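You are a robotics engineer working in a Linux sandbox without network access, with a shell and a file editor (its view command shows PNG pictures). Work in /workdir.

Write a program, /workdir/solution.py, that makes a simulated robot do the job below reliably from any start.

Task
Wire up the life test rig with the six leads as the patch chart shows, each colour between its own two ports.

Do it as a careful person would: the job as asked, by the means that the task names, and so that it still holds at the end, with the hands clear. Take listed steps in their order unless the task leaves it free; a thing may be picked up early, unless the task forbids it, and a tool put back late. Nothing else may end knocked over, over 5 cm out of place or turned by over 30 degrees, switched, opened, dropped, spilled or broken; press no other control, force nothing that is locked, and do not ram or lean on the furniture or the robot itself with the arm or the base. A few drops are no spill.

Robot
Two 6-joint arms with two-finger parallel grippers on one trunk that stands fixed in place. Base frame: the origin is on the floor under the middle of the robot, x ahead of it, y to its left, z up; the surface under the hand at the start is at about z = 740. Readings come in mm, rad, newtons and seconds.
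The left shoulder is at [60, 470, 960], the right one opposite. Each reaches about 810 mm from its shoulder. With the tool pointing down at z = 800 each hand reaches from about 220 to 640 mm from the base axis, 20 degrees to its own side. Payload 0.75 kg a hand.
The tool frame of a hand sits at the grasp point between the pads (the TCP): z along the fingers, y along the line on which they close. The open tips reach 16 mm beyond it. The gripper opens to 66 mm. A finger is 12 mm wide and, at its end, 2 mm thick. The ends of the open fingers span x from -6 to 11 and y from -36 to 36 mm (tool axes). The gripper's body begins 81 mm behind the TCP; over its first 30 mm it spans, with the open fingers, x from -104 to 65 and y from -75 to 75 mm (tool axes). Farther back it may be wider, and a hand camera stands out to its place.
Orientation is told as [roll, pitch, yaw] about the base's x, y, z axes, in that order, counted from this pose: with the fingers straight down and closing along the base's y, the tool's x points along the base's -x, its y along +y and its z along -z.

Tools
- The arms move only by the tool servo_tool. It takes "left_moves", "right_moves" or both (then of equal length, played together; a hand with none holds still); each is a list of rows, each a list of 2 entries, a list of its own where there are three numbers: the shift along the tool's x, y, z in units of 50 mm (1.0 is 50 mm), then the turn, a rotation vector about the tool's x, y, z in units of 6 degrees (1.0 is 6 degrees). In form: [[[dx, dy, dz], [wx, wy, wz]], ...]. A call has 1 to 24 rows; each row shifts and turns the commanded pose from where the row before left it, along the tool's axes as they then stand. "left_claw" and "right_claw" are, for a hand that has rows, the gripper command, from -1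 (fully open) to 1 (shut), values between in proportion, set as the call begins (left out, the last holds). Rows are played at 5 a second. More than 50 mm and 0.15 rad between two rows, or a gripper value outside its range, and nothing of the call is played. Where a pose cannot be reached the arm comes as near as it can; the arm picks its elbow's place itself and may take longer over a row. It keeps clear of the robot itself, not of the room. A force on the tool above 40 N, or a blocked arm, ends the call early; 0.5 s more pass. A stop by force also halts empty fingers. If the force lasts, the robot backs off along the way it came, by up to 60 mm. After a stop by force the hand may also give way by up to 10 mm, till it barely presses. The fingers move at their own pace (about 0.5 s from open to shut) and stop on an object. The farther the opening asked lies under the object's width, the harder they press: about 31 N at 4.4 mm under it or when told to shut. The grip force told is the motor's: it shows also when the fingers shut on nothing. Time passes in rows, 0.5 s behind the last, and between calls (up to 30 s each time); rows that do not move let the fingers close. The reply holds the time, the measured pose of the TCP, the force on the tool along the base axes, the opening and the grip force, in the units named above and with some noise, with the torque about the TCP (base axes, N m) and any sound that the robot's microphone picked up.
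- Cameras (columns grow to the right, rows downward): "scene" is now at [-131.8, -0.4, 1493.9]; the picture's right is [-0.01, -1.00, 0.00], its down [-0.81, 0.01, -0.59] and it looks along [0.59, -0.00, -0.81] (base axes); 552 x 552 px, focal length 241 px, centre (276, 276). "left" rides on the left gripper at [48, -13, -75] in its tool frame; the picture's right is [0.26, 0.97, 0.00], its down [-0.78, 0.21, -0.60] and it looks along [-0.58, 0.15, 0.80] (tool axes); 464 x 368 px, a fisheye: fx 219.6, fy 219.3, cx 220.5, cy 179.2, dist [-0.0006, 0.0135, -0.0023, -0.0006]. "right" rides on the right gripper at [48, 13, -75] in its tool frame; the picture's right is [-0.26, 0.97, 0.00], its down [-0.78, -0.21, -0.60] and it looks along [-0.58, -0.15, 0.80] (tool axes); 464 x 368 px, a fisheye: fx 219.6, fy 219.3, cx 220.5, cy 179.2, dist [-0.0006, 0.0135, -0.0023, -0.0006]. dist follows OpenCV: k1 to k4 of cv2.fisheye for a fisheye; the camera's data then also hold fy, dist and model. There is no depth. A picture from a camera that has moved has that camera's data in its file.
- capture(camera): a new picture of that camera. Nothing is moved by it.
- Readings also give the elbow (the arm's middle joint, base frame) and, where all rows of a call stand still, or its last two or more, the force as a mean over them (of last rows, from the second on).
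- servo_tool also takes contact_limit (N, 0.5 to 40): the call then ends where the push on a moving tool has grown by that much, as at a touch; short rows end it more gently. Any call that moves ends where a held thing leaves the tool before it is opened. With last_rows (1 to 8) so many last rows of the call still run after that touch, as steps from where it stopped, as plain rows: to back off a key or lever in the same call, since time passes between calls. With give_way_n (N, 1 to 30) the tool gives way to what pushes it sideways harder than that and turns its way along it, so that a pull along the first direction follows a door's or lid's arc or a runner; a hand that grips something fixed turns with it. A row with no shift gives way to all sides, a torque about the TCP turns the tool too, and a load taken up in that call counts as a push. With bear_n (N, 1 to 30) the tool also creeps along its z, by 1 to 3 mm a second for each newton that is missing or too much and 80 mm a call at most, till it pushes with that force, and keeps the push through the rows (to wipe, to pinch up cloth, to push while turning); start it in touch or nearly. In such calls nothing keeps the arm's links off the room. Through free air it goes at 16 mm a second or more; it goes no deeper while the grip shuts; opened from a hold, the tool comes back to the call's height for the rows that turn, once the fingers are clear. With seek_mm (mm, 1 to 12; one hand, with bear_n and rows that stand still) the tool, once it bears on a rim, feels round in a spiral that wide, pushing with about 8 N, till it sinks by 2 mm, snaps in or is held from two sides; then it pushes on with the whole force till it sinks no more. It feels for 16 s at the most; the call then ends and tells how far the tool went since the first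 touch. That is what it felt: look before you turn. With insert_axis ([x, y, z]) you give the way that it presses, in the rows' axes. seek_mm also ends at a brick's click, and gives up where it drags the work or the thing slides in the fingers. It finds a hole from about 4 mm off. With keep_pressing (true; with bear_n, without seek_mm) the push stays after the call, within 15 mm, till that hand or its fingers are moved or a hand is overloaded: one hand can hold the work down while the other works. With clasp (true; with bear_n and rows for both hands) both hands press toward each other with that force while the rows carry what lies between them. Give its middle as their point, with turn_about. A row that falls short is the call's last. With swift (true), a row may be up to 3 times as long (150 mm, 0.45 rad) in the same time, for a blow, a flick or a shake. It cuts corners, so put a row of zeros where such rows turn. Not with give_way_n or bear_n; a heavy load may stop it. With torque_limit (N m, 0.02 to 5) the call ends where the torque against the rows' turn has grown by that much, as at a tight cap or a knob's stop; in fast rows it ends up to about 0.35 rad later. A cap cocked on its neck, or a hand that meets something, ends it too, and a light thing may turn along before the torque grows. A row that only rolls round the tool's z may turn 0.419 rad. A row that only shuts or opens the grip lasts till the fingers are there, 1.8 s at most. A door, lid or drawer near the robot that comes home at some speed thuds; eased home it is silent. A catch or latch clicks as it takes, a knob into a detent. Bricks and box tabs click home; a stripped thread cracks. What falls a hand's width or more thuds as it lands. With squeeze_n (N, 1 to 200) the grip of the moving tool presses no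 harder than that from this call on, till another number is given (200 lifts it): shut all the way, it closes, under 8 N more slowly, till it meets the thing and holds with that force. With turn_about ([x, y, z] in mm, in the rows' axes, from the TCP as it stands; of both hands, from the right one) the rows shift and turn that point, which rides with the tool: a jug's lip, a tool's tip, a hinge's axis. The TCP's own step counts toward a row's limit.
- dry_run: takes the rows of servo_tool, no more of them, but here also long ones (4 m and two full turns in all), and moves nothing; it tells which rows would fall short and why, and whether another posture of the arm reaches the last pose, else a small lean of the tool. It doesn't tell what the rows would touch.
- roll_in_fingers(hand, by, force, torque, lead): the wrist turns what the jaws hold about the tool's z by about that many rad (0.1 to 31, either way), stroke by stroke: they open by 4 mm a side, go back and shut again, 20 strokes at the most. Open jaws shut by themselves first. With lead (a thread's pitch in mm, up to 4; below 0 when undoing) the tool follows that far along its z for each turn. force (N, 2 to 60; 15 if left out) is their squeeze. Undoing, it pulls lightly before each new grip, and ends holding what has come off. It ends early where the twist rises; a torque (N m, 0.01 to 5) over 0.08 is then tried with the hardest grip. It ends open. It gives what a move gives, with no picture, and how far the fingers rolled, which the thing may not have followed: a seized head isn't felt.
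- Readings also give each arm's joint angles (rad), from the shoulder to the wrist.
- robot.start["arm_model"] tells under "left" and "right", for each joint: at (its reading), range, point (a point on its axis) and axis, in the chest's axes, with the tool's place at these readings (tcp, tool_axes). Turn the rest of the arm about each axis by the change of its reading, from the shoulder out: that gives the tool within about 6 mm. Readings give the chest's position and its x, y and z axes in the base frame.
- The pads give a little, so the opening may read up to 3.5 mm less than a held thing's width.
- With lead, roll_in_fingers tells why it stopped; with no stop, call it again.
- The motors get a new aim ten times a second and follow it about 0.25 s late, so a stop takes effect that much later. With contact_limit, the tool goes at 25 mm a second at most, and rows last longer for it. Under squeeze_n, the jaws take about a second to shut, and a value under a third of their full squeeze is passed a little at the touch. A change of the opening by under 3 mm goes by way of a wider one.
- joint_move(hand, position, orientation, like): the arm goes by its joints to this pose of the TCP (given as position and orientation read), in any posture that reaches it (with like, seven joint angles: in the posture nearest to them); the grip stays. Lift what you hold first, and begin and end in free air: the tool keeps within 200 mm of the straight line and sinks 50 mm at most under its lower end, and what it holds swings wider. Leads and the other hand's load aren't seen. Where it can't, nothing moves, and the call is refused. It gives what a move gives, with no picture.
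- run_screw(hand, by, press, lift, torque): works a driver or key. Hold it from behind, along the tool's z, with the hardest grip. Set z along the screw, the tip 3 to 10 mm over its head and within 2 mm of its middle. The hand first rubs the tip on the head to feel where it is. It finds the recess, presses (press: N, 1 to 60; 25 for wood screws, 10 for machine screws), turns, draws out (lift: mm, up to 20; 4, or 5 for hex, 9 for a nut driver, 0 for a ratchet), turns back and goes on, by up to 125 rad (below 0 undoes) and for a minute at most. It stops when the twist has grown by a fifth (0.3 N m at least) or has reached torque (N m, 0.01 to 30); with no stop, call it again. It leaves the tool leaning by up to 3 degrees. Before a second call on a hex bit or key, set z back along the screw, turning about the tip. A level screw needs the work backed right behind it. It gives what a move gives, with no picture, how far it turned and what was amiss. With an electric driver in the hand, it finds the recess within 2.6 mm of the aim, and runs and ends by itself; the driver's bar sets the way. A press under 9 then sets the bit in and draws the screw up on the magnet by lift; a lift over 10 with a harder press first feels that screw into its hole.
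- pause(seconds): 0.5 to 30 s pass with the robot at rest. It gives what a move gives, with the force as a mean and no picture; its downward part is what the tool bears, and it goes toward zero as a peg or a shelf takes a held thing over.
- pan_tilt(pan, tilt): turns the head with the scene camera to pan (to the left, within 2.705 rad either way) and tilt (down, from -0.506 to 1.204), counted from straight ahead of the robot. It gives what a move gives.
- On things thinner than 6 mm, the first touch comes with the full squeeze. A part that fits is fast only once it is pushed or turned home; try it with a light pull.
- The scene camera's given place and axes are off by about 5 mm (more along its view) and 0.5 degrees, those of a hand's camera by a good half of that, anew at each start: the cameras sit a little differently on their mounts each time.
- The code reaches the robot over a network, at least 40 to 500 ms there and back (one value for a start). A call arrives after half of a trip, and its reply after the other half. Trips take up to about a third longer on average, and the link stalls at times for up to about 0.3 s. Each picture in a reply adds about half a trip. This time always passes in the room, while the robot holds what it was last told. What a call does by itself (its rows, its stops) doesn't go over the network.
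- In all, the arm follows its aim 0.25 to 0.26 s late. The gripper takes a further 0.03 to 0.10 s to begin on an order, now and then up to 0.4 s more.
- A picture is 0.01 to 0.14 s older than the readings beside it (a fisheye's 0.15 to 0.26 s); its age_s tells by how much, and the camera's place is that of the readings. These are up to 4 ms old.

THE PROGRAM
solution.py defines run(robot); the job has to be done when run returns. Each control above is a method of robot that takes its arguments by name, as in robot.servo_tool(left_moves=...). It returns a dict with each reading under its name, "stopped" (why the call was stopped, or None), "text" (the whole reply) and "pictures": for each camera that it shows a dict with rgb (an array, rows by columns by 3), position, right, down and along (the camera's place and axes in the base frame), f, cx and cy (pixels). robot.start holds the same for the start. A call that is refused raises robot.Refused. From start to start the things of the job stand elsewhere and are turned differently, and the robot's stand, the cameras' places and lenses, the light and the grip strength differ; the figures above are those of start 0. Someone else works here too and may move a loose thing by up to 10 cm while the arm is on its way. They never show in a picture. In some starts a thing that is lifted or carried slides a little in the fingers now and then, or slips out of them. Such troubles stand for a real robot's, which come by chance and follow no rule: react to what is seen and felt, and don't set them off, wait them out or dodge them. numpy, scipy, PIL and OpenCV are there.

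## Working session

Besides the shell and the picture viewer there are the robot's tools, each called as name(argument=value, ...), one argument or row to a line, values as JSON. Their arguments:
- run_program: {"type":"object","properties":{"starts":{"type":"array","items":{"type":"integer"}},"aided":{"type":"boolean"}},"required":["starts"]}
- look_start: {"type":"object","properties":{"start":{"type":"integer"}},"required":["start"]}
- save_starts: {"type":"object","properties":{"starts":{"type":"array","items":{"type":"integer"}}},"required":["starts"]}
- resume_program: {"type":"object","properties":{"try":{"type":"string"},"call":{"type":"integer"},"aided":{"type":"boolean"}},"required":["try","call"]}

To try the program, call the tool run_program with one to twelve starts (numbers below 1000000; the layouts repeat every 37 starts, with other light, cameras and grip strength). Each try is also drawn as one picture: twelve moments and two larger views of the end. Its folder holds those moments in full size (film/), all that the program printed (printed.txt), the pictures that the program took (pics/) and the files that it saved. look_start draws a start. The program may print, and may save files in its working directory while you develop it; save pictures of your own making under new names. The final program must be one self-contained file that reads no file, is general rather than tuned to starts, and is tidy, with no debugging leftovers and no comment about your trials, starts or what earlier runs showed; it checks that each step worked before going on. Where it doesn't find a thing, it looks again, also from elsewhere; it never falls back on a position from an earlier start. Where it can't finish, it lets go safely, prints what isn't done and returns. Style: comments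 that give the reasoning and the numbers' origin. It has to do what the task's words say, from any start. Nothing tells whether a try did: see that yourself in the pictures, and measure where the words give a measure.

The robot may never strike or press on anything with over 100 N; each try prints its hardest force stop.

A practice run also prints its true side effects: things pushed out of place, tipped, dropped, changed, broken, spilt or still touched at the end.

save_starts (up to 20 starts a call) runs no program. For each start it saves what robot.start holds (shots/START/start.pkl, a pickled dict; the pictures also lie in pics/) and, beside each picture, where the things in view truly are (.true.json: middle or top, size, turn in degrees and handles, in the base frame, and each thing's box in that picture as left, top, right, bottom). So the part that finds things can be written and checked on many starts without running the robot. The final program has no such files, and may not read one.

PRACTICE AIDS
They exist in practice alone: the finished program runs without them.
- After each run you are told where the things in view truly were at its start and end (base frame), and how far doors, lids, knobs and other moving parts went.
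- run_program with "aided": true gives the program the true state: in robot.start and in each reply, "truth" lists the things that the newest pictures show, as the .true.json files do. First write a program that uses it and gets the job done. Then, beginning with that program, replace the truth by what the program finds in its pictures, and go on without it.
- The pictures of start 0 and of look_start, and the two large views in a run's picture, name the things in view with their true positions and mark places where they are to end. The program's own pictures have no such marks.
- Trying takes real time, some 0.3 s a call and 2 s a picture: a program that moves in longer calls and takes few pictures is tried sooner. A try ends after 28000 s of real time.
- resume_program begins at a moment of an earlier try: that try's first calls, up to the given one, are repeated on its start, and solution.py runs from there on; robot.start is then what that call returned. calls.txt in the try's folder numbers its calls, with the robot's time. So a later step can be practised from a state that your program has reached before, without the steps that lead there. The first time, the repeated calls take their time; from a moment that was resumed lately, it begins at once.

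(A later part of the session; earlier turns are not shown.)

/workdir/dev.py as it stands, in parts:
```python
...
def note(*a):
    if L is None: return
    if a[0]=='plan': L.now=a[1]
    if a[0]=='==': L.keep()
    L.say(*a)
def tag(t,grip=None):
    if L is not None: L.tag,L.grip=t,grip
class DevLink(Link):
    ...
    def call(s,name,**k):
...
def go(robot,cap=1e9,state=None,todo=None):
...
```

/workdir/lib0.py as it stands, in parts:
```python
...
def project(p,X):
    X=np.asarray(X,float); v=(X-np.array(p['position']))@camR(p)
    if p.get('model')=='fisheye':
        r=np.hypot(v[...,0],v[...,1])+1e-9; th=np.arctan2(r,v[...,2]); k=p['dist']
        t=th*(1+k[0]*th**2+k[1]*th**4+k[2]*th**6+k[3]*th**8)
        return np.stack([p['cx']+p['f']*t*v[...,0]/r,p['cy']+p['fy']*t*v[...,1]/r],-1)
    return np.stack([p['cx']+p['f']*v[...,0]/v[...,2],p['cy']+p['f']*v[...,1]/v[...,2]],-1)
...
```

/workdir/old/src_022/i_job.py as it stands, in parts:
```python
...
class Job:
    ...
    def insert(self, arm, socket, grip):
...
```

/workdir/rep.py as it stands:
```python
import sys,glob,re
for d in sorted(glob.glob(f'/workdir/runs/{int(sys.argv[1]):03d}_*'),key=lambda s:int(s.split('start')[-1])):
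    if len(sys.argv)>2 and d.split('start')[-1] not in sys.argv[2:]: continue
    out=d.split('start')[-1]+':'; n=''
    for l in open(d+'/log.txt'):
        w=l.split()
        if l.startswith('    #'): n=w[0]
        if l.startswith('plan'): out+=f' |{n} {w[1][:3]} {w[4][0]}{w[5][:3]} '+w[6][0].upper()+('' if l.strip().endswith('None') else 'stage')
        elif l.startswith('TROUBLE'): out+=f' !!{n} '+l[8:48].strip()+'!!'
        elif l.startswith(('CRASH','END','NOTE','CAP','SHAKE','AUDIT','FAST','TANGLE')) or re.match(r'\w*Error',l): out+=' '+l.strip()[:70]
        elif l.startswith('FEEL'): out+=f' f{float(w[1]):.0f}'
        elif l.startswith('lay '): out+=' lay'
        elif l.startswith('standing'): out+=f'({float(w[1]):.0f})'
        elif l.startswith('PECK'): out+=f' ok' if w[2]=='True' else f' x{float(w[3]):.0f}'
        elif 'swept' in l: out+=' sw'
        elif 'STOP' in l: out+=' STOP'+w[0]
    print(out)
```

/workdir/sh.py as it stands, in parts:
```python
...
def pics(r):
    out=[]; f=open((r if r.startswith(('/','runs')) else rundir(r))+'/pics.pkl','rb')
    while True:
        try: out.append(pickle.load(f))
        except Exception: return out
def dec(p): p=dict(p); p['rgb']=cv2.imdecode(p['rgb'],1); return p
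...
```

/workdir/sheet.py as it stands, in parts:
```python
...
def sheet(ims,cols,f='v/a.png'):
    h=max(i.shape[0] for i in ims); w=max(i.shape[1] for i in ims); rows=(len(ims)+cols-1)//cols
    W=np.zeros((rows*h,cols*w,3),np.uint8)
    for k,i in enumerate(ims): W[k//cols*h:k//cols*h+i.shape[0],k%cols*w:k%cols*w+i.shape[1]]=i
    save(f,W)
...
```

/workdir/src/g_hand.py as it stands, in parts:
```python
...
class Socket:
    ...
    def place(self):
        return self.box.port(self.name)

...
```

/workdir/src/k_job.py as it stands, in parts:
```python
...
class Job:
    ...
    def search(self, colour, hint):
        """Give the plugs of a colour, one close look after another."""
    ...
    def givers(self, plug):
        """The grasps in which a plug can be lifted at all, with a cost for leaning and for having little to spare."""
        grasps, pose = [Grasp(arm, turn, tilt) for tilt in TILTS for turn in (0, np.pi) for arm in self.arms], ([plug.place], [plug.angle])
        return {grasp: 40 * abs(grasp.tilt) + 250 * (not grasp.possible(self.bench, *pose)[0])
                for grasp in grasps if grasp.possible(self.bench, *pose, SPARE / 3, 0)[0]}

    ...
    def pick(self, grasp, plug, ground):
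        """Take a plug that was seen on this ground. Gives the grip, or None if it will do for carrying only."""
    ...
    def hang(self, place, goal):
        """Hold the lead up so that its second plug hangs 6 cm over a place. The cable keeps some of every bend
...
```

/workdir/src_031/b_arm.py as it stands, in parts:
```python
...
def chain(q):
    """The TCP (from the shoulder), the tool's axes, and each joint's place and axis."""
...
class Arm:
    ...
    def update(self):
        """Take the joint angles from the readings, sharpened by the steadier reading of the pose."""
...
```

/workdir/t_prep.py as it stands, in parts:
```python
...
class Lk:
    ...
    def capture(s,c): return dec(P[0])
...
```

View /workdir/v/b.png

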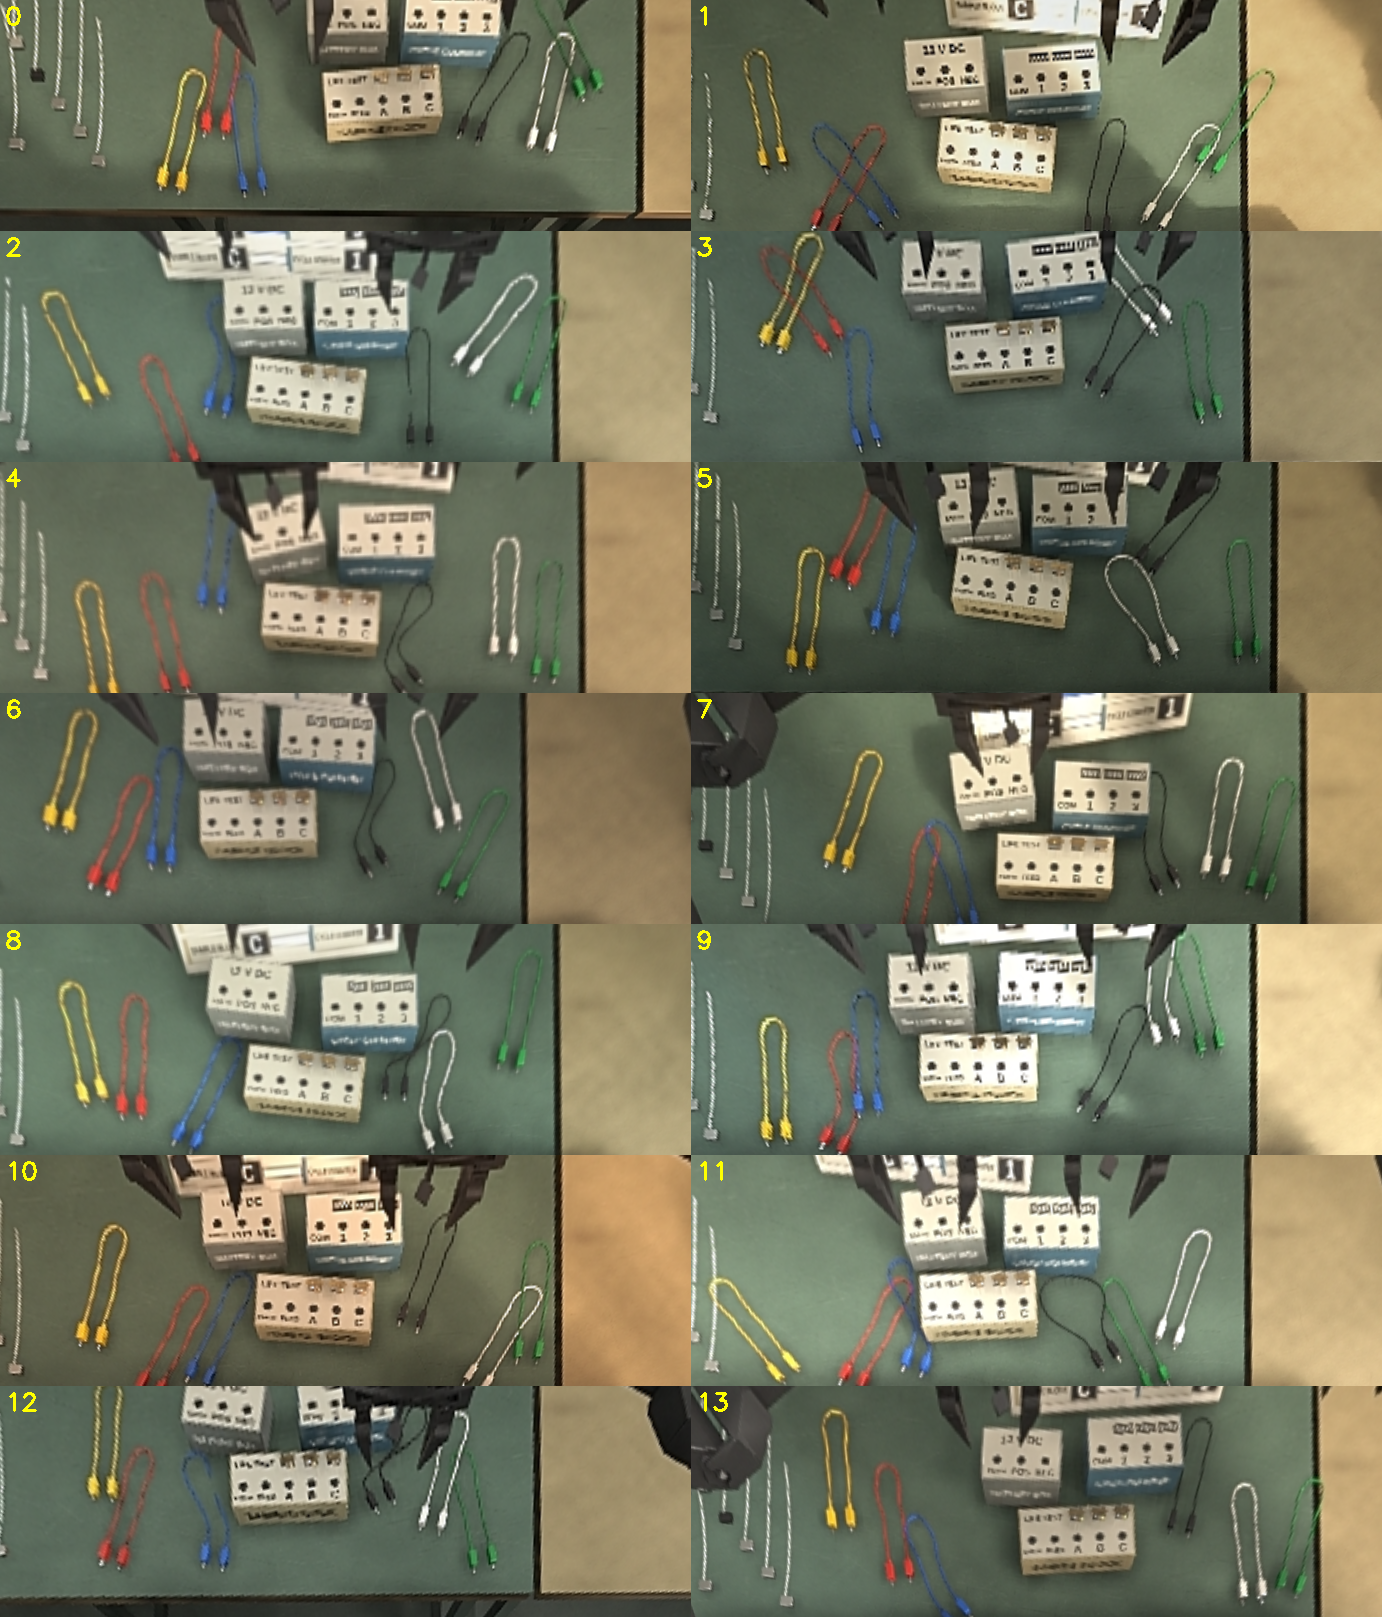

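View /workdir/v/a.png

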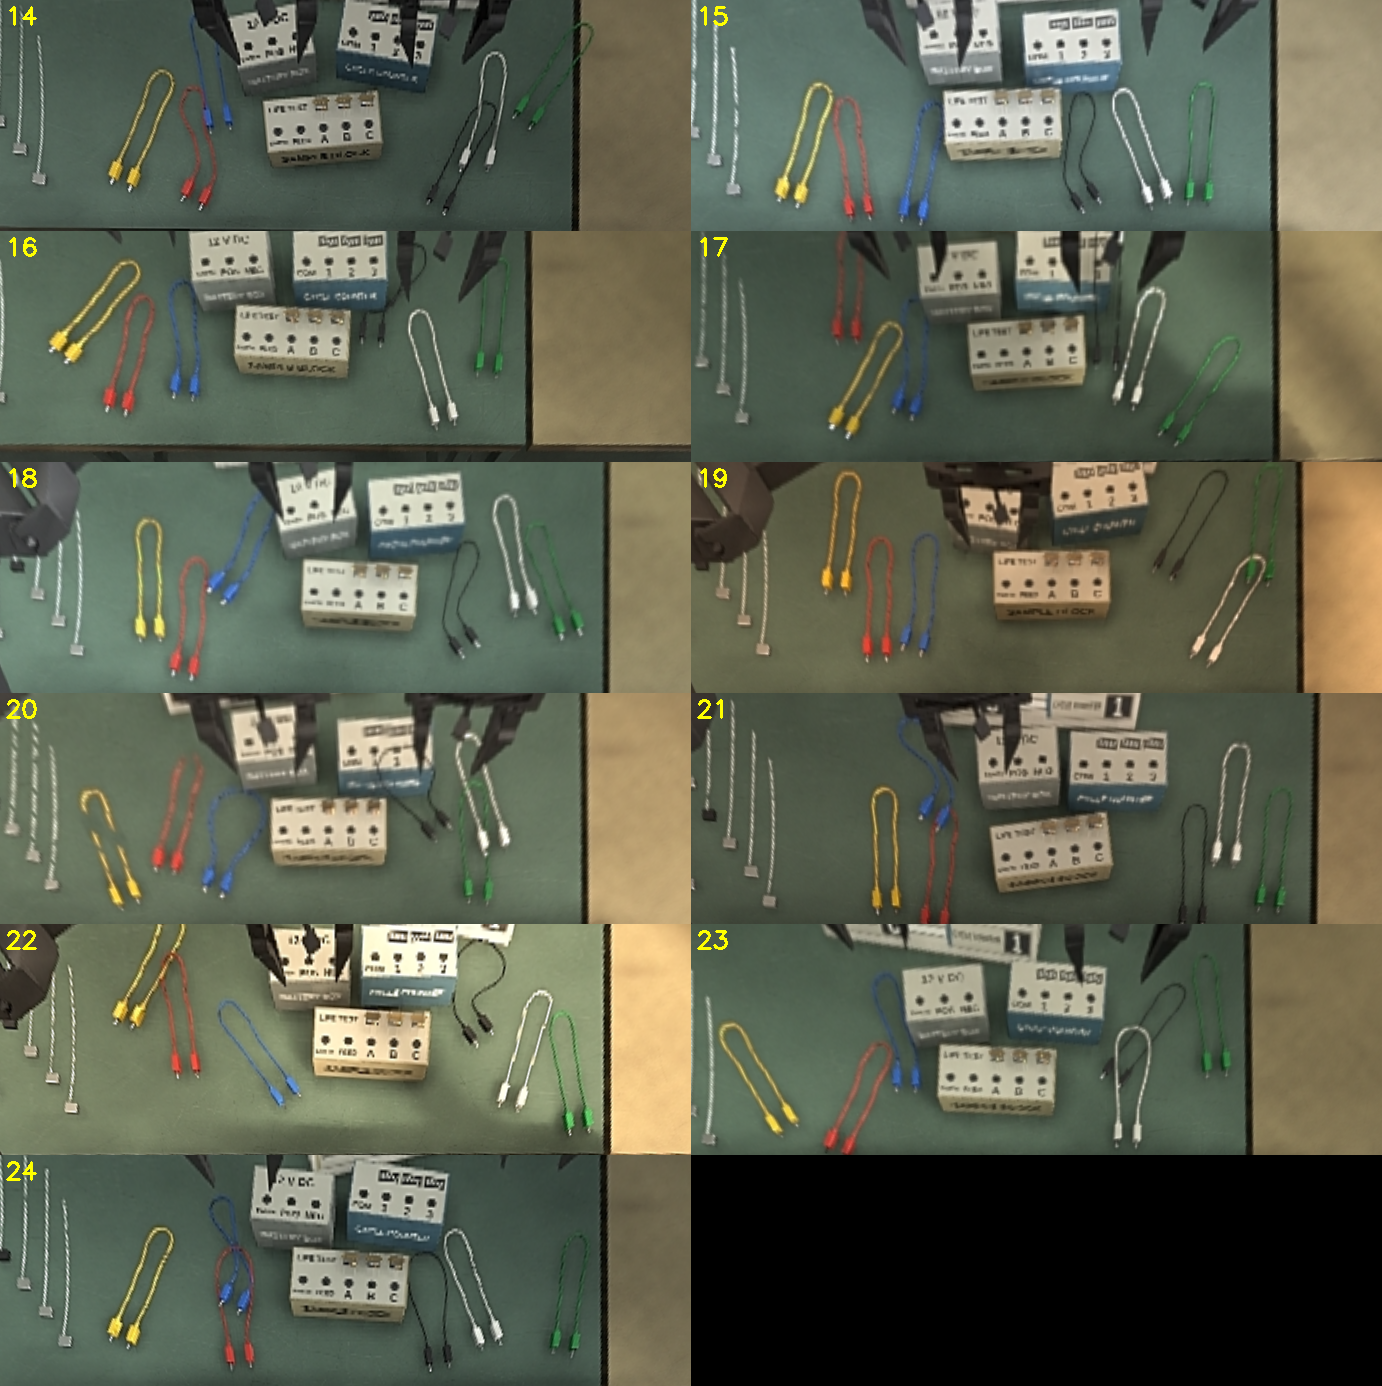

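```bash
cd /workdir && python rep.py 28 40 38 48 47 | cut -c1-900; python - <<'E'
import sh,cv2,numpy as np
from sheet import sheet
from lib0 import project
ims=[]
for r,col in (('28_40','yellow'),('28_40','black'),('28_38','blue'),('32_85','blue'),('32_51','black'),('32_57','white'),('28_47','white'),('32_81','blue'),('32_56','white'),('32_77','black')):
    P=sh.pics(r); k=[i for i,p in enumerate(P) if p['tag']=='hang' and p['job'].startswith(col)][:2]
    for i in k:
        p=sh.dec(P[i]); c=project(p,[400,0,780]).astype(int)
        im=p['rgb'][c[1]-150:c[1]+50,max(c[0]-230,0):c[0]+230]; im=cv2.resize(im,(460,200)); cv2.putText(im,f'{r} {i} {col}',(5,14),0,0.5,(255,255,0),2); ims.append(im)
sheet(ims,4) if ims else None
E
```

```text
38: |#37 bla bNEG Rstage |#62 bla bNEG L x2 x1 x1 x1 x1 x1 !!#127 the plug does not go in!! lay |#139 bla bNEG L lay |#163 bla bNEG L ok |#193 bla cCOM Lstage |#211 bla cCOM L x1 x1 x1 x1 x0 x1 !!#274 the plug does not go in!! lay |#285 bla cCOM L x0 ok |#330 whi c1 R ok |#362 whi sC Rstage |#380 whi sC R ok |#412 yel c2 Lstage |#435 yel c2 Rstage |#455 yel c2 R ok |#487 yel sA R ok |#518 blu c3 Lstage |#539 blu c3 R ok |#580 blu sB R ok |#612 red bPOS L !!#623 the fingers closed to 1.6 mm, not on a p!! |#628 red bPOS L STOP#634 x-1 x-2 x-2 x-1 ok |#699 red sFEE Lstage |#717 red sFEE L x0 ok |#761 gre bEAR Rstage |#786 gre bEAR Lstage |#806 gre bEAR L x-0 x-0 ok |#861 gre sEAR Lstage |#879 gre sEAR L ok END 12 t 1557.30 cpu 131.92
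40: |#37 bla bNEG Rstage |#57 bla bNEG Lstage |#78 bla bNEG L ok |#110 bla cCOM Lstage |#128 bla cCOM L ok |#161 whi c1 Rstage |#181 whi c1 R x6 x2 ok |#250 whi sC Rstage |#268 whi sC R ok |#298 yel c2 Lstage |#319 yel c2 R x2 x2 x2 x2 x2 x2 !!#384 the plug does not go in!! lay |#396 yel c2 R x2 ok |#436 yel sA R x-1 x-1 x-1 x-3 sw sw sw x-1 x-0 !!#522 the plug does not go in!! lay |#533 yel sA R x5 sw sw sw x11 !!#608 the plug does not go in!! lay |#619 yel sA R x13 STOP#661 STOP#662 STOP#663 FAST |#671 blu c3 Lstage |#696 blu c3 R !!#711 the panel is not where it was!! lay |#753 blu c3 R !!#770 the panel is not where it was!! lay |#812 blu c3 R ok |#851 blu sB Rstage !!#862 something lies under the fingers!! |#867 blu sB Rstage |#886 blu sB R !!#894 something lies under the fingers!! |#900 blu sB R !!#907 something lies under the fingers!! |#913 red bPOS Rstage !!#920 something lies un
47: |#37 bla bNEG Rstage |#58 bla bNEG Lstage |#79 bla bNEG L ok |#110 bla cCOM L ok |#142 whi c1 R ok |#174 whi sC Rstage |#192 whi sC R lay |#214 whi sC R lay |#236 whi sC R lay |#258 whi sC R lay |#280 whi sC R lay |#302 whi sC R x1 x1 x1 x1 x1 ok |#375 yel c2 Lstage |#398 yel c2 Rstage |#419 yel c2 R ok |#450 yel sA R x0 x0 ok |#503 blu c3 Lstage |#526 blu c3 R x1 x1 x1 x1 x1 x1 !!#590 the plug does not go in!! lay |#602 blu c3 R x18 !!#642 the plug does not go in!! lay |#656 blu c3 R lay |#680 blu c3 R ok |#711 blu sB Rstage |#729 blu sB R ok |#763 red bPOS L x1 x0 ok |#817 red sFEE Lstage !!#821 the plug lies otherwise than it seemed!! |#829 red sFEE Lstage |#847 red sFEE L x0 x0 CAP END 9 t 1601.50 cpu 127.04
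48: |#36 bla bNEG Rstage |#56 bla bNEG Lstage |#77 bla bNEG L x4 sw x5 !!#128 the plug does not go in!! lay |#140 bla bNEG L x3 x3 x4 sw x4 !!#213 the plug does not go in!! lay |#225 bla bNEG L lay |#250 bla bNEG L ok |#282 bla cCOM Lstage |#300 bla cCOM Lstage |#318 bla cCOM Lstage |#336 bla cCOM Lstage |#354 bla cCOM L x5 x3 ok |#427 whi c1 R ok |#458 whi sC Rstage |#476 whi sC R x1 ok |#520 yel c2 Lstage |#545 yel c2 R STOP#570 !!#570 the hand met something!! lay |#611 yel c2 R !!#621 the fingers closed to 0.0 mm, not on a p!! !!#626 no plug to be had!! !!#628 no plug to be had!! !!#632 no plug to be had!! |#637 blu c3 Lstage |#660 blu c3 Rstage |#679 blu c3 R x-1 x-5 sw sw sw !!#727 the panel is not where it was!! lay |#770 blu c3 Rstage !!#778 something lies under the fingers!! |#784 blu c3 R !!#799 the panel is not where it was!! lay |#844 blu c3 R ok |#875 blu sB Rstage |#893 blu 
```

View /workdir/v/a.png

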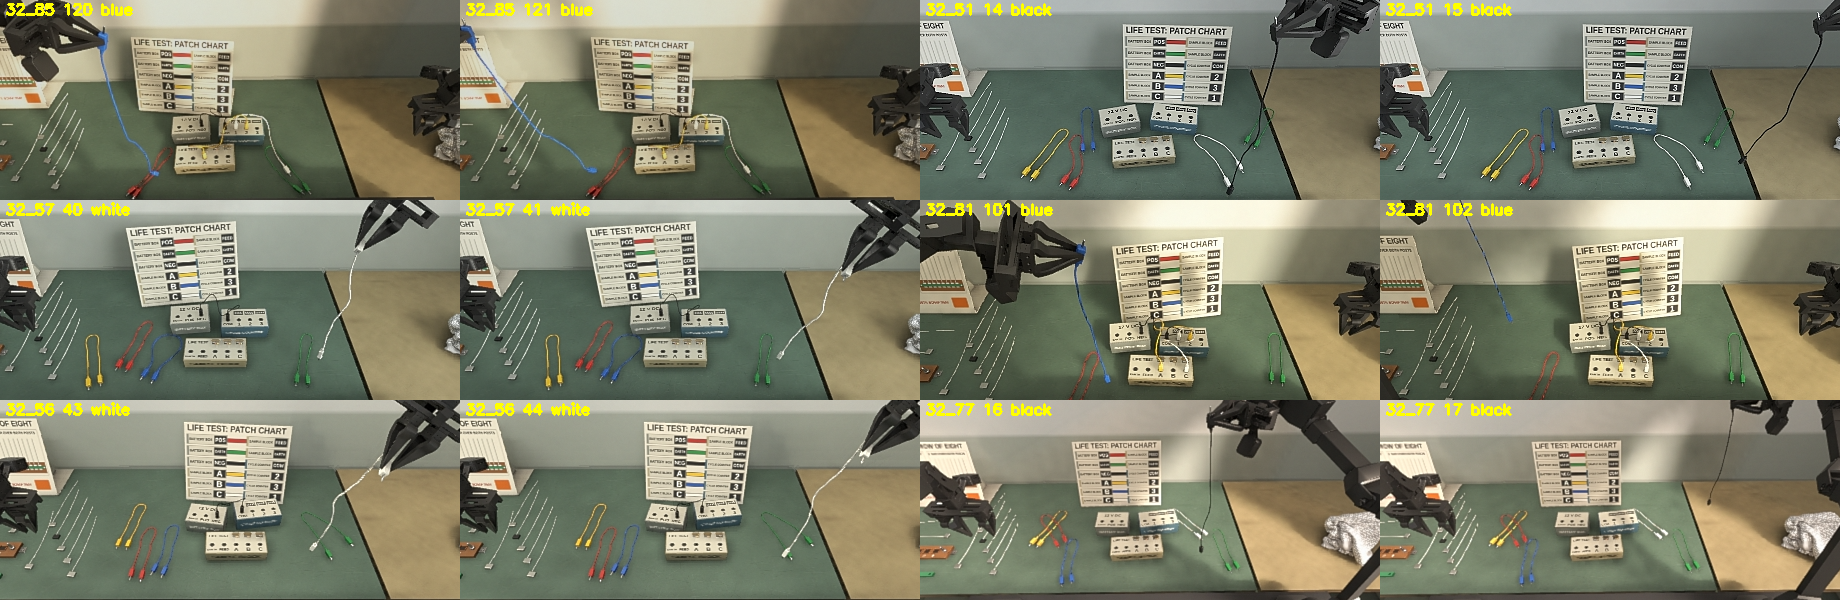

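```bash
cd /workdir && cat > x_shake.py <<'E'
from dev import *
import dev,zlib
def shake(arm,strokes):
    axes=chain(arm.aim)[1]
    rows=[[list(np.array(s,float)@axes/50),[0,0,0]] for s in strokes]
    r=arm.link.call("servo_tool",**{arm.side+"_moves":rows},swift=True); arm.update()
    if r['stopped']: arm.aim=arm.q.copy()
    return r['stopped']
def todo(job):
    link=job.cell.link
    v=zlib.crc32(link.robot.start['pictures']['scene']['rgb'].tobytes())
    colour='yellow' if v%4 else 'red'; which=(v>>2)%2; order=(v>>3)%3
    note('VARIANT',colour,which,order)
    plugs,ground=next(job.search(colour,None))
    plugs=sorted(plugs[:2],key=lambda p:p.place[1]); plug=plugs[which%len(plugs)]
    giv=job.givers(plug); grasp=min(giv,key=giv.get); arm=grasp.arm
    note('plan',colour+' lead in x y',arm.side,plug.place[:2],plug.angle,grasp.tilt,None)
    job.pick(grasp,plug,ground)
    goal=arm.q
    job.hang(plug.place,goal); job.hang(np.array([430,400,746.]),goal)
    Z=[0,0,0]
    moves={'air':[[0,0,110],[0,0,-110]]*8+[Z,Z],
           'side':[[0,50,0]]+[[0,-100,0],[0,100,0]]*7+[[0,-50,0],Z,Z],
           'dunk':[[0,0,-90],[0,0,-90],Z,[0,0,140],[0,0,140],[0,0,-100]]*4}
    for k in (('air','side','dunk','dunk'),('dunk','dunk','air','side'),('side','air','dunk','dunk'))[order]:
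        note('SHAKE',k,shake(arm,moves[k]))
        link.call('pause',seconds=1.0); tag(k); link.capture('scene')
E
cat > solution.py <<'E'
import sys; sys.path.insert(0,'/workdir')
from dev import *
import x_shake
def run(robot): go(robot, cap=400, todo=x_shake.todo)
E
python -c "import x_shake"
```

```text
(no output)
```

run_program(
  starts=[114,151,188,225,262,299,336,373,410,447,484,521],
  aided=true,
)

```text
start 114: the program ran to its end; ended at 125 s after 69 calls; force stops 0; side effects: lt yellow lead a is still touched; picture: runs/033_start114/film.png
truly, at the start (base frame, mm): red lead middle [584.0, 478.0, 744.0]; red plug middle [466.0, 420.0, 746.0], turned -54.0 degrees; red plug middle [496.0, 392.0, 746.0], turned -62.0 degrees; green lead middle [461.0, -328.0, 743.0]; green plug middle [331.0, -328.0, 746.0], turned -74.0 degrees; green plug middle [341.0, -364.0, 746.0], turned -74.0 degrees; black lead middle [500.0, -192.0, 748.0]; black plug middle [400.0, -114.0, 746.0], turned -120.0 degrees; black plug middle [381.0, -146.0, 746.0], turned -120.0 degrees; yellow lead middle [597.0, 471.0, 744.0]; yellow plug middle [484.0, 533.0, 746.0], turned -115.0 degrees; yellow plug middle [473.0, 498.0, 747.0], turned -110.0 degrees; blue lead middle [407.0, 350.0, 743.0]; blue plug middle [277.0, 352.0, 746.0], turned -74.0 degrees; blue plug middle [288.0, 315.0, 746.0], turned -74.0 degrees; white lead middle [616.0, -171.0, 743.0]
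truly, at the end (base frame, mm): red lead middle [397.0, 355.0, 756.0]; red plug middle [444.0, 473.0, 746.0], turned 4.0 degrees; red plug middle [465.0, 461.0, 746.0], turned 18.0 degrees; green lead middle [461.0, -328.0, 743.0]; green plug middle [331.0, -328.0, 746.0], turned -74.0 degrees; green plug middle [341.0, -364.0, 746.0], turned -74.0 degrees; black lead middle [500.0, -192.0, 748.0]; black plug middle [400.0, -114.0, 746.0], turned -120.0 degrees; black plug middle [381.0, -146.0, 746.0], turned -120.0 degrees; yellow lead middle [439.0, 411.0, 1074.0]; yellow plug middle [397.0, 438.0, 1267.0], turned -132.0 degrees; yellow plug middle [426.0, 418.0, 843.0], turned 24.0 degrees; blue lead middle [407.0, 351.0, 743.0]; blue plug middle [277.0, 352.0, 746.0], turned -74.0 degrees; blue plug middle [288.0, 315.0, 746.0], turned -74.0 degrees; white lead middle [616.0, -171.0, 743.0]
filled 0

start 151: the program ran to its end; ended at 120 s after 66 calls; force stops 0; side effects: lt yellow lead b is still touched; picture: runs/033_start151/film.png
truly, at the start (base frame, mm): red lead middle [584.0, 478.0, 744.0]; red plug middle [466.0, 420.0, 746.0], turned -54.0 degrees; red plug middle [496.0, 392.0, 746.0], turned -62.0 degrees; green lead middle [461.0, -328.0, 743.0]; green plug middle [331.0, -328.0, 746.0], turned -74.0 degrees; green plug middle [341.0, -364.0, 746.0], turned -74.0 degrees; black lead middle [500.0, -192.0, 748.0]; black plug middle [400.0, -114.0, 746.0], turned -120.0 degrees; black plug middle [381.0, -146.0, 746.0], turned -120.0 degrees; yellow lead middle [597.0, 471.0, 744.0]; yellow plug middle [484.0, 533.0, 746.0], turned -115.0 degrees; yellow plug middle [473.0, 498.0, 747.0], turned -110.0 degrees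; blue lead middle [407.0, 350.0, 743.0]; blue plug middle [277.0, 352.0, 746.0], turned -74.0 degrees; blue plug middle [288.0, 315.0, 746.0], turned -74.0 degrees; white lead middle [616.0, -171.0, 743.0]
truly, at the end (base frame, mm): red lead middle [428.0, 423.0, 913.0]; red plug middle [407.0, 382.0, 753.0], turned -151.0 degrees; red plug middle [423.0, 382.0, 908.0], turned -54.0 degrees; green lead middle [461.0, -328.0, 743.0]; green plug middle [331.0, -328.0, 746.0], turned -74.0 degrees; green plug middle [341.0, -364.0, 746.0], turned -74.0 degrees; black lead middle [500.0, -192.0, 748.0]; black plug middle [400.0, -114.0, 746.0], turned -120.0 degrees; black plug middle [381.0, -146.0, 746.0], turned -120.0 degrees; yellow lead middle [438.0, 416.0, 1073.0]; yellow plug middle [453.0, 438.0, 846.0], turned 45.0 degrees; yellow plug middle [395.0, 434.0, 1267.0], turned -132.0 degrees; blue lead middle [407.0, 350.0, 743.0]; blue plug middle [277.0, 352.0, 746.0], turned -74.0 degrees; blue plug middle [288.0, 315.0, 746.0], turned -74.0 degrees; white lead middle [616.0, -171.0, 743.0]
filled 0

start 188: the program ran to its end; ended at 124 s after 69 calls; force stops 0; side effects: lt yellow lead b is still touched; picture: runs/033_start188/film.png
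truly, at the start (base frame, mm): red lead middle [584.0, 478.0, 744.0]; red plug middle [466.0, 420.0, 746.0], turned -54.0 degrees; red plug middle [496.0, 392.0, 746.0], turned -62.0 degrees; green lead middle [461.0, -328.0, 743.0]; green plug middle [331.0, -328.0, 746.0], turned -74.0 degrees; green plug middle [341.0, -364.0, 746.0], turned -74.0 degrees; black lead middle [500.0, -192.0, 748.0]; black plug middle [400.0, -114.0, 746.0], turned -120.0 degrees; black plug middle [381.0, -146.0, 746.0], turned -120.0 degrees; yellow lead middle [597.0, 471.0, 744.0]; yellow plug middle [484.0, 533.0, 746.0], turned -115.0 degrees; yellow plug middle [473.0, 498.0, 747.0], turned -110.0 degrees; blue lead middle [407.0, 350.0, 743.0]; blue plug middle [277.0, 352.0, 746.0], turned -74.0 degrees; blue plug middle [288.0, 315.0, 746.0], turned -74.0 degrees; white lead middle [616.0, -171.0, 743.0]
truly, at the end (base frame, mm): red lead middle [450.0, 425.0, 912.0]; red plug middle [405.0, 395.0, 753.0], turned -175.0 degrees; red plug middle [435.0, 383.0, 905.0], turned -61.0 degrees; green lead middle [461.0, -328.0, 743.0]; green plug middle [331.0, -328.0, 746.0], turned -74.0 degrees; green plug middle [341.0, -364.0, 746.0], turned -74.0 degrees; black lead middle [500.0, -192.0, 748.0]; black plug middle [400.0, -114.0, 746.0], turned -120.0 degrees; black plug middle [381.0, -146.0, 746.0], turned -120.0 degrees; yellow lead middle [451.0, 410.0, 1074.0]; yellow plug middle [476.0, 435.0, 848.0], turned 36.0 degrees; yellow plug middle [402.0, 428.0, 1265.0], turned -133.0 degrees; blue lead middle [407.0, 350.0, 743.0]; blue plug middle [277.0, 352.0, 746.0], turned -74.0 degrees; blue plug middle [288.0, 315.0, 746.0], turned -74.0 degrees; white lead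 middle [616.0, -171.0, 743.0]
filled 0

start 225: the program ran to its end; ended at 123 s after 67 calls; force stops 0; side effects: lt red lead a is still touched; picture: runs/033_start225/film.png
truly, at the start (base frame, mm): red lead middle [584.0, 478.0, 744.0]; red plug middle [466.0, 420.0, 746.0], turned -54.0 degrees; red plug middle [496.0, 392.0, 746.0], turned -62.0 degrees; green lead middle [461.0, -328.0, 743.0]; green plug middle [331.0, -328.0, 746.0], turned -74.0 degrees; green plug middle [341.0, -364.0, 746.0], turned -74.0 degrees; black lead middle [500.0, -192.0, 748.0]; black plug middle [400.0, -114.0, 746.0], turned -120.0 degrees; black plug middle [381.0, -146.0, 746.0], turned -120.0 degrees; yellow lead middle [597.0, 471.0, 744.0]; yellow plug middle [484.0, 533.0, 746.0], turned -115.0 degrees; yellow plug middle [473.0, 498.0, 747.0], turned -110.0 degrees; blue lead middle [407.0, 350.0, 743.0]; blue plug middle [277.0, 352.0, 746.0], turned -74.0 degrees; blue plug middle [288.0, 315.0, 746.0], turned -74.0 degrees; white lead middle [616.0, -171.0, 743.0]
truly, at the end (base frame, mm): red lead middle [423.0, 400.0, 1080.0]; red plug middle [401.0, 367.0, 1289.0], turned -36.0 degrees; red plug middle [393.0, 425.0, 856.0], turned 164.0 degrees; green lead middle [461.0, -328.0, 743.0]; green plug middle [331.0, -328.0, 746.0], turned -74.0 degrees; green plug middle [341.0, -364.0, 746.0], turned -74.0 degrees; black lead middle [500.0, -192.0, 748.0]; black plug middle [400.0, -114.0, 746.0], turned -120.0 degrees; black plug middle [381.0, -146.0, 746.0], turned -120.0 degrees; yellow lead middle [424.0, 405.0, 869.0]; yellow plug middle [465.0, 446.0, 766.0], turned -173.0 degrees; yellow plug middle [429.0,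 386.0, 769.0], turned 63.0 degrees; blue lead middle [407.0, 351.0, 743.0]; blue plug middle [277.0, 352.0, 746.0], turned -74.0 degrees; blue plug middle [288.0, 315.0, 746.0], turned -75.0 degrees; white lead middle [616.0, -171.0, 743.0]
filled 0

start 262: the program ran to its end; ended at 128 s after 70 calls; force stops 0; side effects: lt yellow lead a is still touched; picture: runs/033_start262/film.png
truly, at the start (base frame, mm): red lead middle [584.0, 478.0, 744.0]; red plug middle [466.0, 420.0, 746.0], turned -54.0 degrees; red plug middle [496.0, 392.0, 746.0], turned -62.0 degrees; green lead middle [461.0, -328.0, 743.0]; green plug middle [331.0, -328.0, 746.0], turned -74.0 degrees; green plug middle [341.0, -364.0, 746.0], turned -74.0 degrees; black lead middle [500.0, -192.0, 748.0]; black plug middle [400.0, -114.0, 746.0], turned -120.0 degrees; black plug middle [381.0, -146.0, 746.0], turned -120.0 degrees; yellow lead middle [597.0, 471.0, 744.0]; yellow plug middle [484.0, 533.0, 746.0], turned -115.0 degrees; yellow plug middle [473.0, 498.0, 747.0], turned -110.0 degrees; blue lead middle [407.0, 350.0, 743.0]; blue plug middle [277.0, 352.0, 746.0], turned -74.0 degrees; blue plug middle [288.0, 315.0, 746.0], turned -74.0 degrees; white lead middle [616.0, -171.0, 743.0]
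truly, at the end (base frame, mm): red lead middle [377.0, 388.0, 746.0]; red plug middle [450.0, 499.0, 746.0], turned 156.0 degrees; red plug middle [472.0, 417.0, 747.0], turned 78.0 degrees; green lead middle [461.0, -328.0, 743.0]; green plug middle [331.0, -328.0, 746.0], turned -74.0 degrees; green plug middle [341.0, -364.0, 746.0], turned -74.0 degrees; black lead middle [500.0, -192.0, 748.0]; black plug middle [400.0, -114.0, 746.0], turned -120.0 degrees; black plug middle [381.0, -146.0, 746.0], turned -120.0 degrees; yellow lead middle [444.0, 395.0, 1071.0]; yellow plug middle [393.0, 424.0, 1264.0], turned -132.0 degrees; yellow plug middle [437.0, 397.0, 841.0], turned 25.0 degrees; blue lead middle [407.0, 353.0, 742.0]; blue plug middle [277.0, 352.0, 746.0], turned -74.0 degrees; blue plug middle [288.0, 315.0, 746.0], turned -74.0 degrees; white lead middle [616.0, -171.0, 743.0]
filled 0

start 299: the program ran to its end; ended at 129 s after 66 calls; force stops 0; side effects: lt yellow lead a is still touched; picture: runs/033_start299/film.png
truly, at the start (base frame, mm): red lead middle [584.0, 479.0, 744.0]; red plug middle [466.0, 420.0, 746.0], turned -54.0 degrees; red plug middle [496.0, 392.0, 746.0], turned -62.0 degrees; green lead middle [461.0, -328.0, 743.0]; green plug middle [331.0, -328.0, 746.0], turned -74.0 degrees; green plug middle [341.0, -364.0, 746.0], turned -74.0 degrees; black lead middle [500.0, -192.0, 748.0]; black plug middle [400.0, -113.0, 746.0], turned -120.0 degrees; black plug middle [381.0, -146.0, 746.0], turned -120.0 degrees; yellow lead middle [597.0, 471.0, 744.0]; yellow plug middle [473.0, 498.0, 747.0], turned -110.0 degrees; blue lead middle [407.0, 350.0, 743.0]; blue plug middle [277.0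, 352.0, 746.0], turned -74.0 degrees; blue plug middle [288.0, 316.0, 746.0], turned -74.0 degrees; white lead middle [616.0, -171.0, 743.0]; white plug middle [502.0, -230.0, 746.0], turned -54.0 degrees
truly, at the end (base frame, mm): red lead middle [403.0, 338.0, 755.0]; red plug middle [438.0, 458.0, 746.0], turned -17.0 degrees; red plug middle [458.0, 452.0, 746.0], turned 47.0 degrees; green lead middle [461.0, -328.0, 743.0]; green plug middle [331.0, -328.0, 746.0], turned -74.0 degrees; green plug middle [341.0, -364.0, 746.0], turned -74.0 degrees; black lead middle [500.0, -192.0, 748.0]; black plug middle [400.0, -113.0, 746.0], turned -120.0 degrees; black plug middle [381.0, -146.0, 746.0], turned -120.0 degrees; yellow lead middle [440.0, 397.0, 1076.0]; yellow plug middle [397.0, 439.0, 1269.0], turned -132.0 degrees; yellow plug middle [429.0, 382.0, 845.0], turned 23.0 degrees; blue lead middle [407.0, 352.0, 743.0]; blue plug middle [277.0, 352.0, 746.0], turned -74.0 degrees; blue plug middle [288.0, 316.0, 746.0], turned -74.0 degrees; white lead middle [616.0, -171.0, 743.0]
filled 0

start 336: the program ran to its end; ended at 127 s after 67 calls; force stops 0; side effects: lt yellow lead a is still touched; picture: runs/033_start336/film.png
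truly, at the start (base frame, mm): red lead middle [584.0, 479.0, 744.0]; red plug middle [466.0, 420.0, 746.0], turned -54.0 degrees; red plug middle [496.0, 392.0, 746.0], turned -62.0 degrees; green lead middle [461.0, -328.0, 743.0]; green plug middle [331.0, -328.0, 746.0], turned -74.0 degrees; green plug middle [341.0, -364.0, 746.0], turned -74.0 degrees; black lead middle [500.0, -192.0, 748.0]; black plug middle [400.0, -113.0, 746.0], turned -120.0 degrees; black plug middle [381.0, -146.0, 746.0], turned -120.0 degrees; yellow lead middle [597.0, 471.0, 744.0]; yellow plug middle [484.0, 533.0, 746.0], turned -115.0 degrees; yellow plug middle [473.0, 498.0, 747.0], turned -110.0 degrees; blue lead middle [407.0, 350.0, 743.0]; blue plug middle [277.0, 352.0, 746.0], turned -74.0 degrees; blue plug middle [288.0, 316.0, 746.0], turned -74.0 degrees; white lead middle [616.0, -171.0, 743.0]
truly, at the end (base frame, mm): red lead middle [401.0, 326.0, 755.0]; red plug middle [443.0, 444.0, 746.0], turned -27.0 degrees; red plug middle [483.0, 425.0, 746.0], turned -54.0 degrees; green lead middle [461.0, -328.0, 743.0]; green plug middle [331.0, -328.0, 746.0], turned -74.0 degrees; green plug middle [341.0, -364.0, 746.0], turned -74.0 degrees; black lead middle [500.0, -192.0, 748.0]; black plug middle [400.0, -113.0, 746.0], turned -120.0 degrees; black plug middle [381.0, -146.0, 746.0], turned -120.0 degrees; yellow lead middle [448.0, 402.0, 1071.0]; yellow plug middle [398.0, 433.0, 1266.0], turned -133.0 degrees; yellow plug middle [446.0, 402.0, 839.0], turned 25.0 degrees; blue lead middle [407.0, 352.0, 743.0]; blue plug middle [277.0, 352.0, 746.0], turned -74.0 degrees; blue plug middle [288.0, 316.0, 746.0], turned -74.0 degrees; white lead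 middle [616.0, -171.0, 743.0]
filled 0

start 373: the program ran to its end; ended at 138 s after 69 calls; force stops 0; side effects: lt yellow lead a is still touched; picture: runs/033_start373/film.png
truly, at the start (base frame, mm): red lead middle [584.0, 478.0, 744.0]; red plug middle [466.0, 420.0, 746.0], turned -54.0 degrees; red plug middle [496.0, 392.0, 746.0], turned -62.0 degrees; green lead middle [461.0, -328.0, 743.0]; green plug middle [331.0, -328.0, 746.0], turned -74.0 degrees; green plug middle [341.0, -364.0, 746.0], turned -74.0 degrees; black lead middle [500.0, -192.0, 748.0]; black plug middle [400.0, -114.0, 746.0], turned -120.0 degrees; black plug middle [381.0, -146.0, 746.0], turned -120.0 degrees; yellow lead middle [597.0, 471.0, 744.0]; yellow plug middle [484.0, 533.0, 746.0], turned -115.0 degrees; yellow plug middle [473.0, 498.0, 747.0], turned -110.0 degrees; blue lead middle [407.0, 350.0, 743.0]; blue plug middle [277.0, 352.0, 746.0], turned -74.0 degrees; blue plug middle [288.0, 315.0, 746.0], turned -74.0 degrees; white lead middle [616.0, -171.0, 743.0]
truly, at the end (base frame, mm): red lead middle [373.0, 386.0, 746.0]; red plug middle [441.0, 500.0, 746.0], turned 152.0 degrees; green lead middle [461.0, -328.0, 743.0]; green plug middle [331.0, -328.0, 746.0], turned -74.0 degrees; green plug middle [341.0, -364.0, 746.0], turned -74.0 degrees; black lead middle [500.0, -192.0, 748.0]; black plug middle [400.0, -114.0, 746.0], turned -120.0 degrees; black plug middle [381.0, -146.0, 746.0], turned -120.0 degrees; yellow lead middle [440.0, 376.0, 1078.0]; yellow plug middle [395.0, 434.0, 1269.0], turned -132.0 degrees; yellow plug middle [431.0, 339.0, 850.0], turned 24.0 degrees; blue lead middle [407.0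, 352.0, 743.0]; blue plug middle [277.0, 352.0, 746.0], turned -74.0 degrees; blue plug middle [288.0, 315.0, 746.0], turned -74.0 degrees; white lead middle [616.0, -171.0, 743.0]; white plug middle [525.0, -261.0, 746.0], turned -54.0 degrees
filled 0

start 410: the program ran to its end; ended at 129 s after 72 calls; force stops 0; side effects: lt yellow lead a is still touched; picture: runs/033_start410/film.png
truly, at the start (base frame, mm): red lead middle [584.0, 479.0, 744.0]; green lead middle [461.0, -328.0, 743.0]; green plug middle [331.0, -328.0, 746.0], turned -74.0 degrees; green plug middle [341.0, -364.0, 746.0], turned -74.0 degrees; black lead middle [500.0, -192.0, 748.0]; black plug middle [400.0, -113.0, 746.0], turned -120.0 degrees; black plug middle [381.0, -146.0, 746.0], turned -120.0 degrees; yellow lead middle [597.0, 471.0, 744.0]; blue lead middle [407.0, 350.0, 743.0]; blue plug middle [277.0, 352.0, 746.0], turned -74.0 degrees; blue plug middle [288.0, 316.0, 746.0], turned -74.0 degrees; white lead middle [616.0, -171.0, 743.0]; white plug middle [502.0, -230.0, 746.0], turned -54.0 degrees; white plug middle [525.0, -261.0, 746.0], turned -54.0 degrees; sample block middle [429.0, 56.0, 766.0], turned -86.0 degrees; battery box middle [566.0, 171.0, 770.0], turned -91.0 degrees
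truly, at the end (base frame, mm): red lead middle [440.0, 366.0, 746.0]; red plug middle [460.0, 501.0, 746.0], turned -15.0 degrees; red plug middle [474.0, 474.0, 746.0], turned 3.0 degrees; green lead middle [461.0, -328.0, 743.0]; green plug middle [331.0, -328.0, 746.0], turned -74.0 degrees; green plug middle [341.0, -364.0, 746.0], turned -74.0 degrees; black lead middle [500.0, -192.0, 748.0]; black plug middle [400.0, -113.0, 746.0], turned -120.0 degrees; black plug middle [381.0, -146.0, 746.0], turned -120.0 degrees; yellow lead middle [458.0, 398.0, 1079.0]; yellow plug middle [391.0, 437.0, 1270.0], turned -132.0 degrees; yellow plug middle [481.0, 384.0, 849.0], turned 29.0 degrees; blue lead middle [407.0, 352.0, 743.0]; blue plug middle [277.0, 352.0, 746.0], turned -74.0 degrees; blue plug middle [288.0, 316.0, 746.0], turned -74.0 degrees; white lead middle [616.0, -171.0, 743.0]
filled 0

start 447: the program ran to its end; ended at 131 s after 73 calls; force stops 0; side effects: lt red lead b is still touched; picture: runs/033_start447/film.png
truly, at the start (base frame, mm): red lead middle [584.0, 479.0, 744.0]; red plug middle [466.0, 420.0, 746.0], turned -54.0 degrees; red plug middle [496.0, 392.0, 746.0], turned -62.0 degrees; green lead middle [461.0, -328.0, 743.0]; green plug middle [331.0, -328.0, 746.0], turned -74.0 degrees; green plug middle [341.0, -364.0, 746.0], turned -74.0 degrees; black lead middle [500.0, -192.0, 748.0]; black plug middle [400.0, -113.0, 746.0], turned -120.0 degrees; black plug middle [381.0, -146.0, 746.0], turned -120.0 degrees; yellow lead middle [597.0, 471.0, 744.0]; yellow plug middle [484.0, 533.0, 746.0], turned -115.0 degrees; yellow plug middle [473.0, 498.0, 747.0], turned -110.0 degrees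; blue lead middle [407.0, 350.0, 743.0]; blue plug middle [277.0, 352.0, 746.0], turned -74.0 degrees; blue plug middle [288.0, 316.0, 746.0], turned -74.0 degrees; white lead middle [616.0, -171.0, 743.0]
truly, at the end (base frame, mm): red lead middle [454.0, 392.0, 1072.0]; red plug middle [451.0, 386.0, 841.0], turned 146.0 degrees; red plug middle [418.0, 369.0, 1279.0], turned -35.0 degrees; green lead middle [461.0, -328.0, 743.0]; green plug middle [331.0, -328.0, 746.0], turned -74.0 degrees; green plug middle [341.0, -364.0, 746.0], turned -74.0 degrees; black lead middle [500.0, -192.0, 748.0]; black plug middle [400.0, -113.0, 746.0], turned -120.0 degrees; black plug middle [381.0, -146.0, 746.0], turned -120.0 degrees; yellow lead middle [457.0, 397.0, 865.0]; yellow plug middle [445.0, 457.0, 758.0], turned -29.0 degrees; blue lead middle [407.0, 350.0, 743.0]; blue plug middle [277.0, 352.0, 746.0], turned -74.0 degrees; blue plug middle [288.0, 316.0, 746.0], turned -74.0 degrees; white lead middle [616.0, -171.0, 743.0]
filled 0

start 484: the program ran to its end; ended at 123 s after 66 calls; force stops 0; side effects: lt red lead a is still touched; picture: runs/033_start484/film.png
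truly, at the start (base frame, mm): red lead middle [584.0, 479.0, 744.0]; green lead middle [461.0, -328.0, 743.0]; green plug middle [331.0, -328.0, 746.0], turned -74.0 degrees; green plug middle [341.0, -364.0, 746.0], turned -74.0 degrees; black lead middle [500.0, -192.0, 748.0]; black plug middle [400.0, -113.0, 746.0], turned -120.0 degrees; black plug middle [381.0, -146.0, 746.0], turned -120.0 degrees; yellow lead middle [597.0, 471.0, 744.0]; yellow plug middle [484.0, 533.0, 746.0], turned -115.0 degrees; yellow plug middle [473.0, 498.0, 747.0], turned -110.0 degrees; blue lead middle [407.0, 350.0, 743.0]; blue plug middle [277.0, 352.0, 746.0], turned -74.0 degrees; blue plug middle [288.0, 316.0, 746.0], turned -74.0 degrees; white lead middle [616.0, -171.0, 743.0]; white plug middle [502.0, -230.0, 746.0], turned -54.0 degrees; white plug middle [525.0, -261.0, 746.0], turned -54.0 degrees
truly, at the end (base frame, mm): red lead middle [432.0, 387.0, 1085.0]; red plug middle [405.0, 365.0, 1291.0], turned -35.0 degrees; red plug middle [428.0, 370.0, 854.0], turned 148.0 degrees; green lead middle [461.0, -328.0, 743.0]; green plug middle [331.0, -328.0, 746.0], turned -74.0 degrees; green plug middle [341.0, -364.0, 746.0], turned -74.0 degrees; black lead middle [500.0, -192.0, 748.0]; black plug middle [400.0, -113.0, 746.0], turned -120.0 degrees; black plug middle [381.0, -146.0, 746.0], turned -120.0 degrees; yellow lead middle [438.0, 364.0, 838.0]; blue lead middle [407.0, 351.0, 743.0]; blue plug middle [277.0, 352.0, 746.0], turned -74.0 degrees; blue plug middle [288.0, 316.0, 746.0], turned -74.0 degrees; white lead middle [616.0, -171.0, 743.0]
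filled 0

start 521: the program ran to its end; ended at 130 s after 67 calls; force stops 0; side effects: lt red lead a is still touched; picture: runs/033_start521/film.png
truly, at the start (base frame, mm): red lead middle [584.0, 478.0, 744.0]; red plug middle [466.0, 420.0, 746.0], turned -54.0 degrees; red plug middle [496.0, 392.0, 746.0], turned -62.0 degrees; green lead middle [461.0, -328.0, 743.0]; green plug middle [331.0, -328.0, 746.0], turned -74.0 degrees; green plug middle [341.0, -364.0, 746.0], turned -74.0 degrees; black lead middle [500.0, -192.0, 748.0]; black plug middle [400.0, -114.0, 746.0], turned -120.0 degrees; black plug middle [381.0, -146.0, 746.0], turned -120.0 degrees; yellow lead middle [597.0, 471.0, 744.0]; yellow plug middle [484.0, 533.0, 746.0], turned -115.0 degrees; yellow plug middle [473.0, 498.0, 747.0], turned -110.0 degrees; blue lead middle [407.0, 350.0, 743.0]; blue plug middle [277.0, 352.0, 746.0], turned -74.0 degrees; blue plug middle [288.0, 315.0, 746.0], turned -74.0 degrees; white lead middle [616.0, -171.0, 743.0]
truly, at the end (base frame, mm): red lead middle [444.0, 408.0, 1078.0]; red plug middle [411.0, 377.0, 1285.0], turned -36.0 degrees; red plug middle [464.0, 384.0, 852.0], turned 130.0 degrees; green lead middle [461.0, -328.0, 743.0]; green plug middle [331.0, -328.0, 746.0], turned -74.0 degrees; green plug middle [341.0, -364.0, 746.0], turned -74.0 degrees; black lead middle [500.0, -192.0, 748.0]; black plug middle [400.0, -114.0, 746.0], turned -120.0 degrees; black plug middle [381.0, -146.0, 746.0], turned -120.0 degrees; yellow lead middle [450.0, 415.0, 866.0]; yellow plug middle [461.0, 445.0, 762.0], turned -44.0 degrees; yellow plug middle [438.0, 442.0, 773.0], turned -130.0 degrees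; blue lead middle [407.0, 351.0, 743.0]; blue plug middle [277.0, 352.0, 746.0], turned -74.0 degrees; blue plug middle [288.0, 315.0, 746.0], turned -74.0 degrees; white lead middle [616.0, -171.0, 743.0]
filled 0
```

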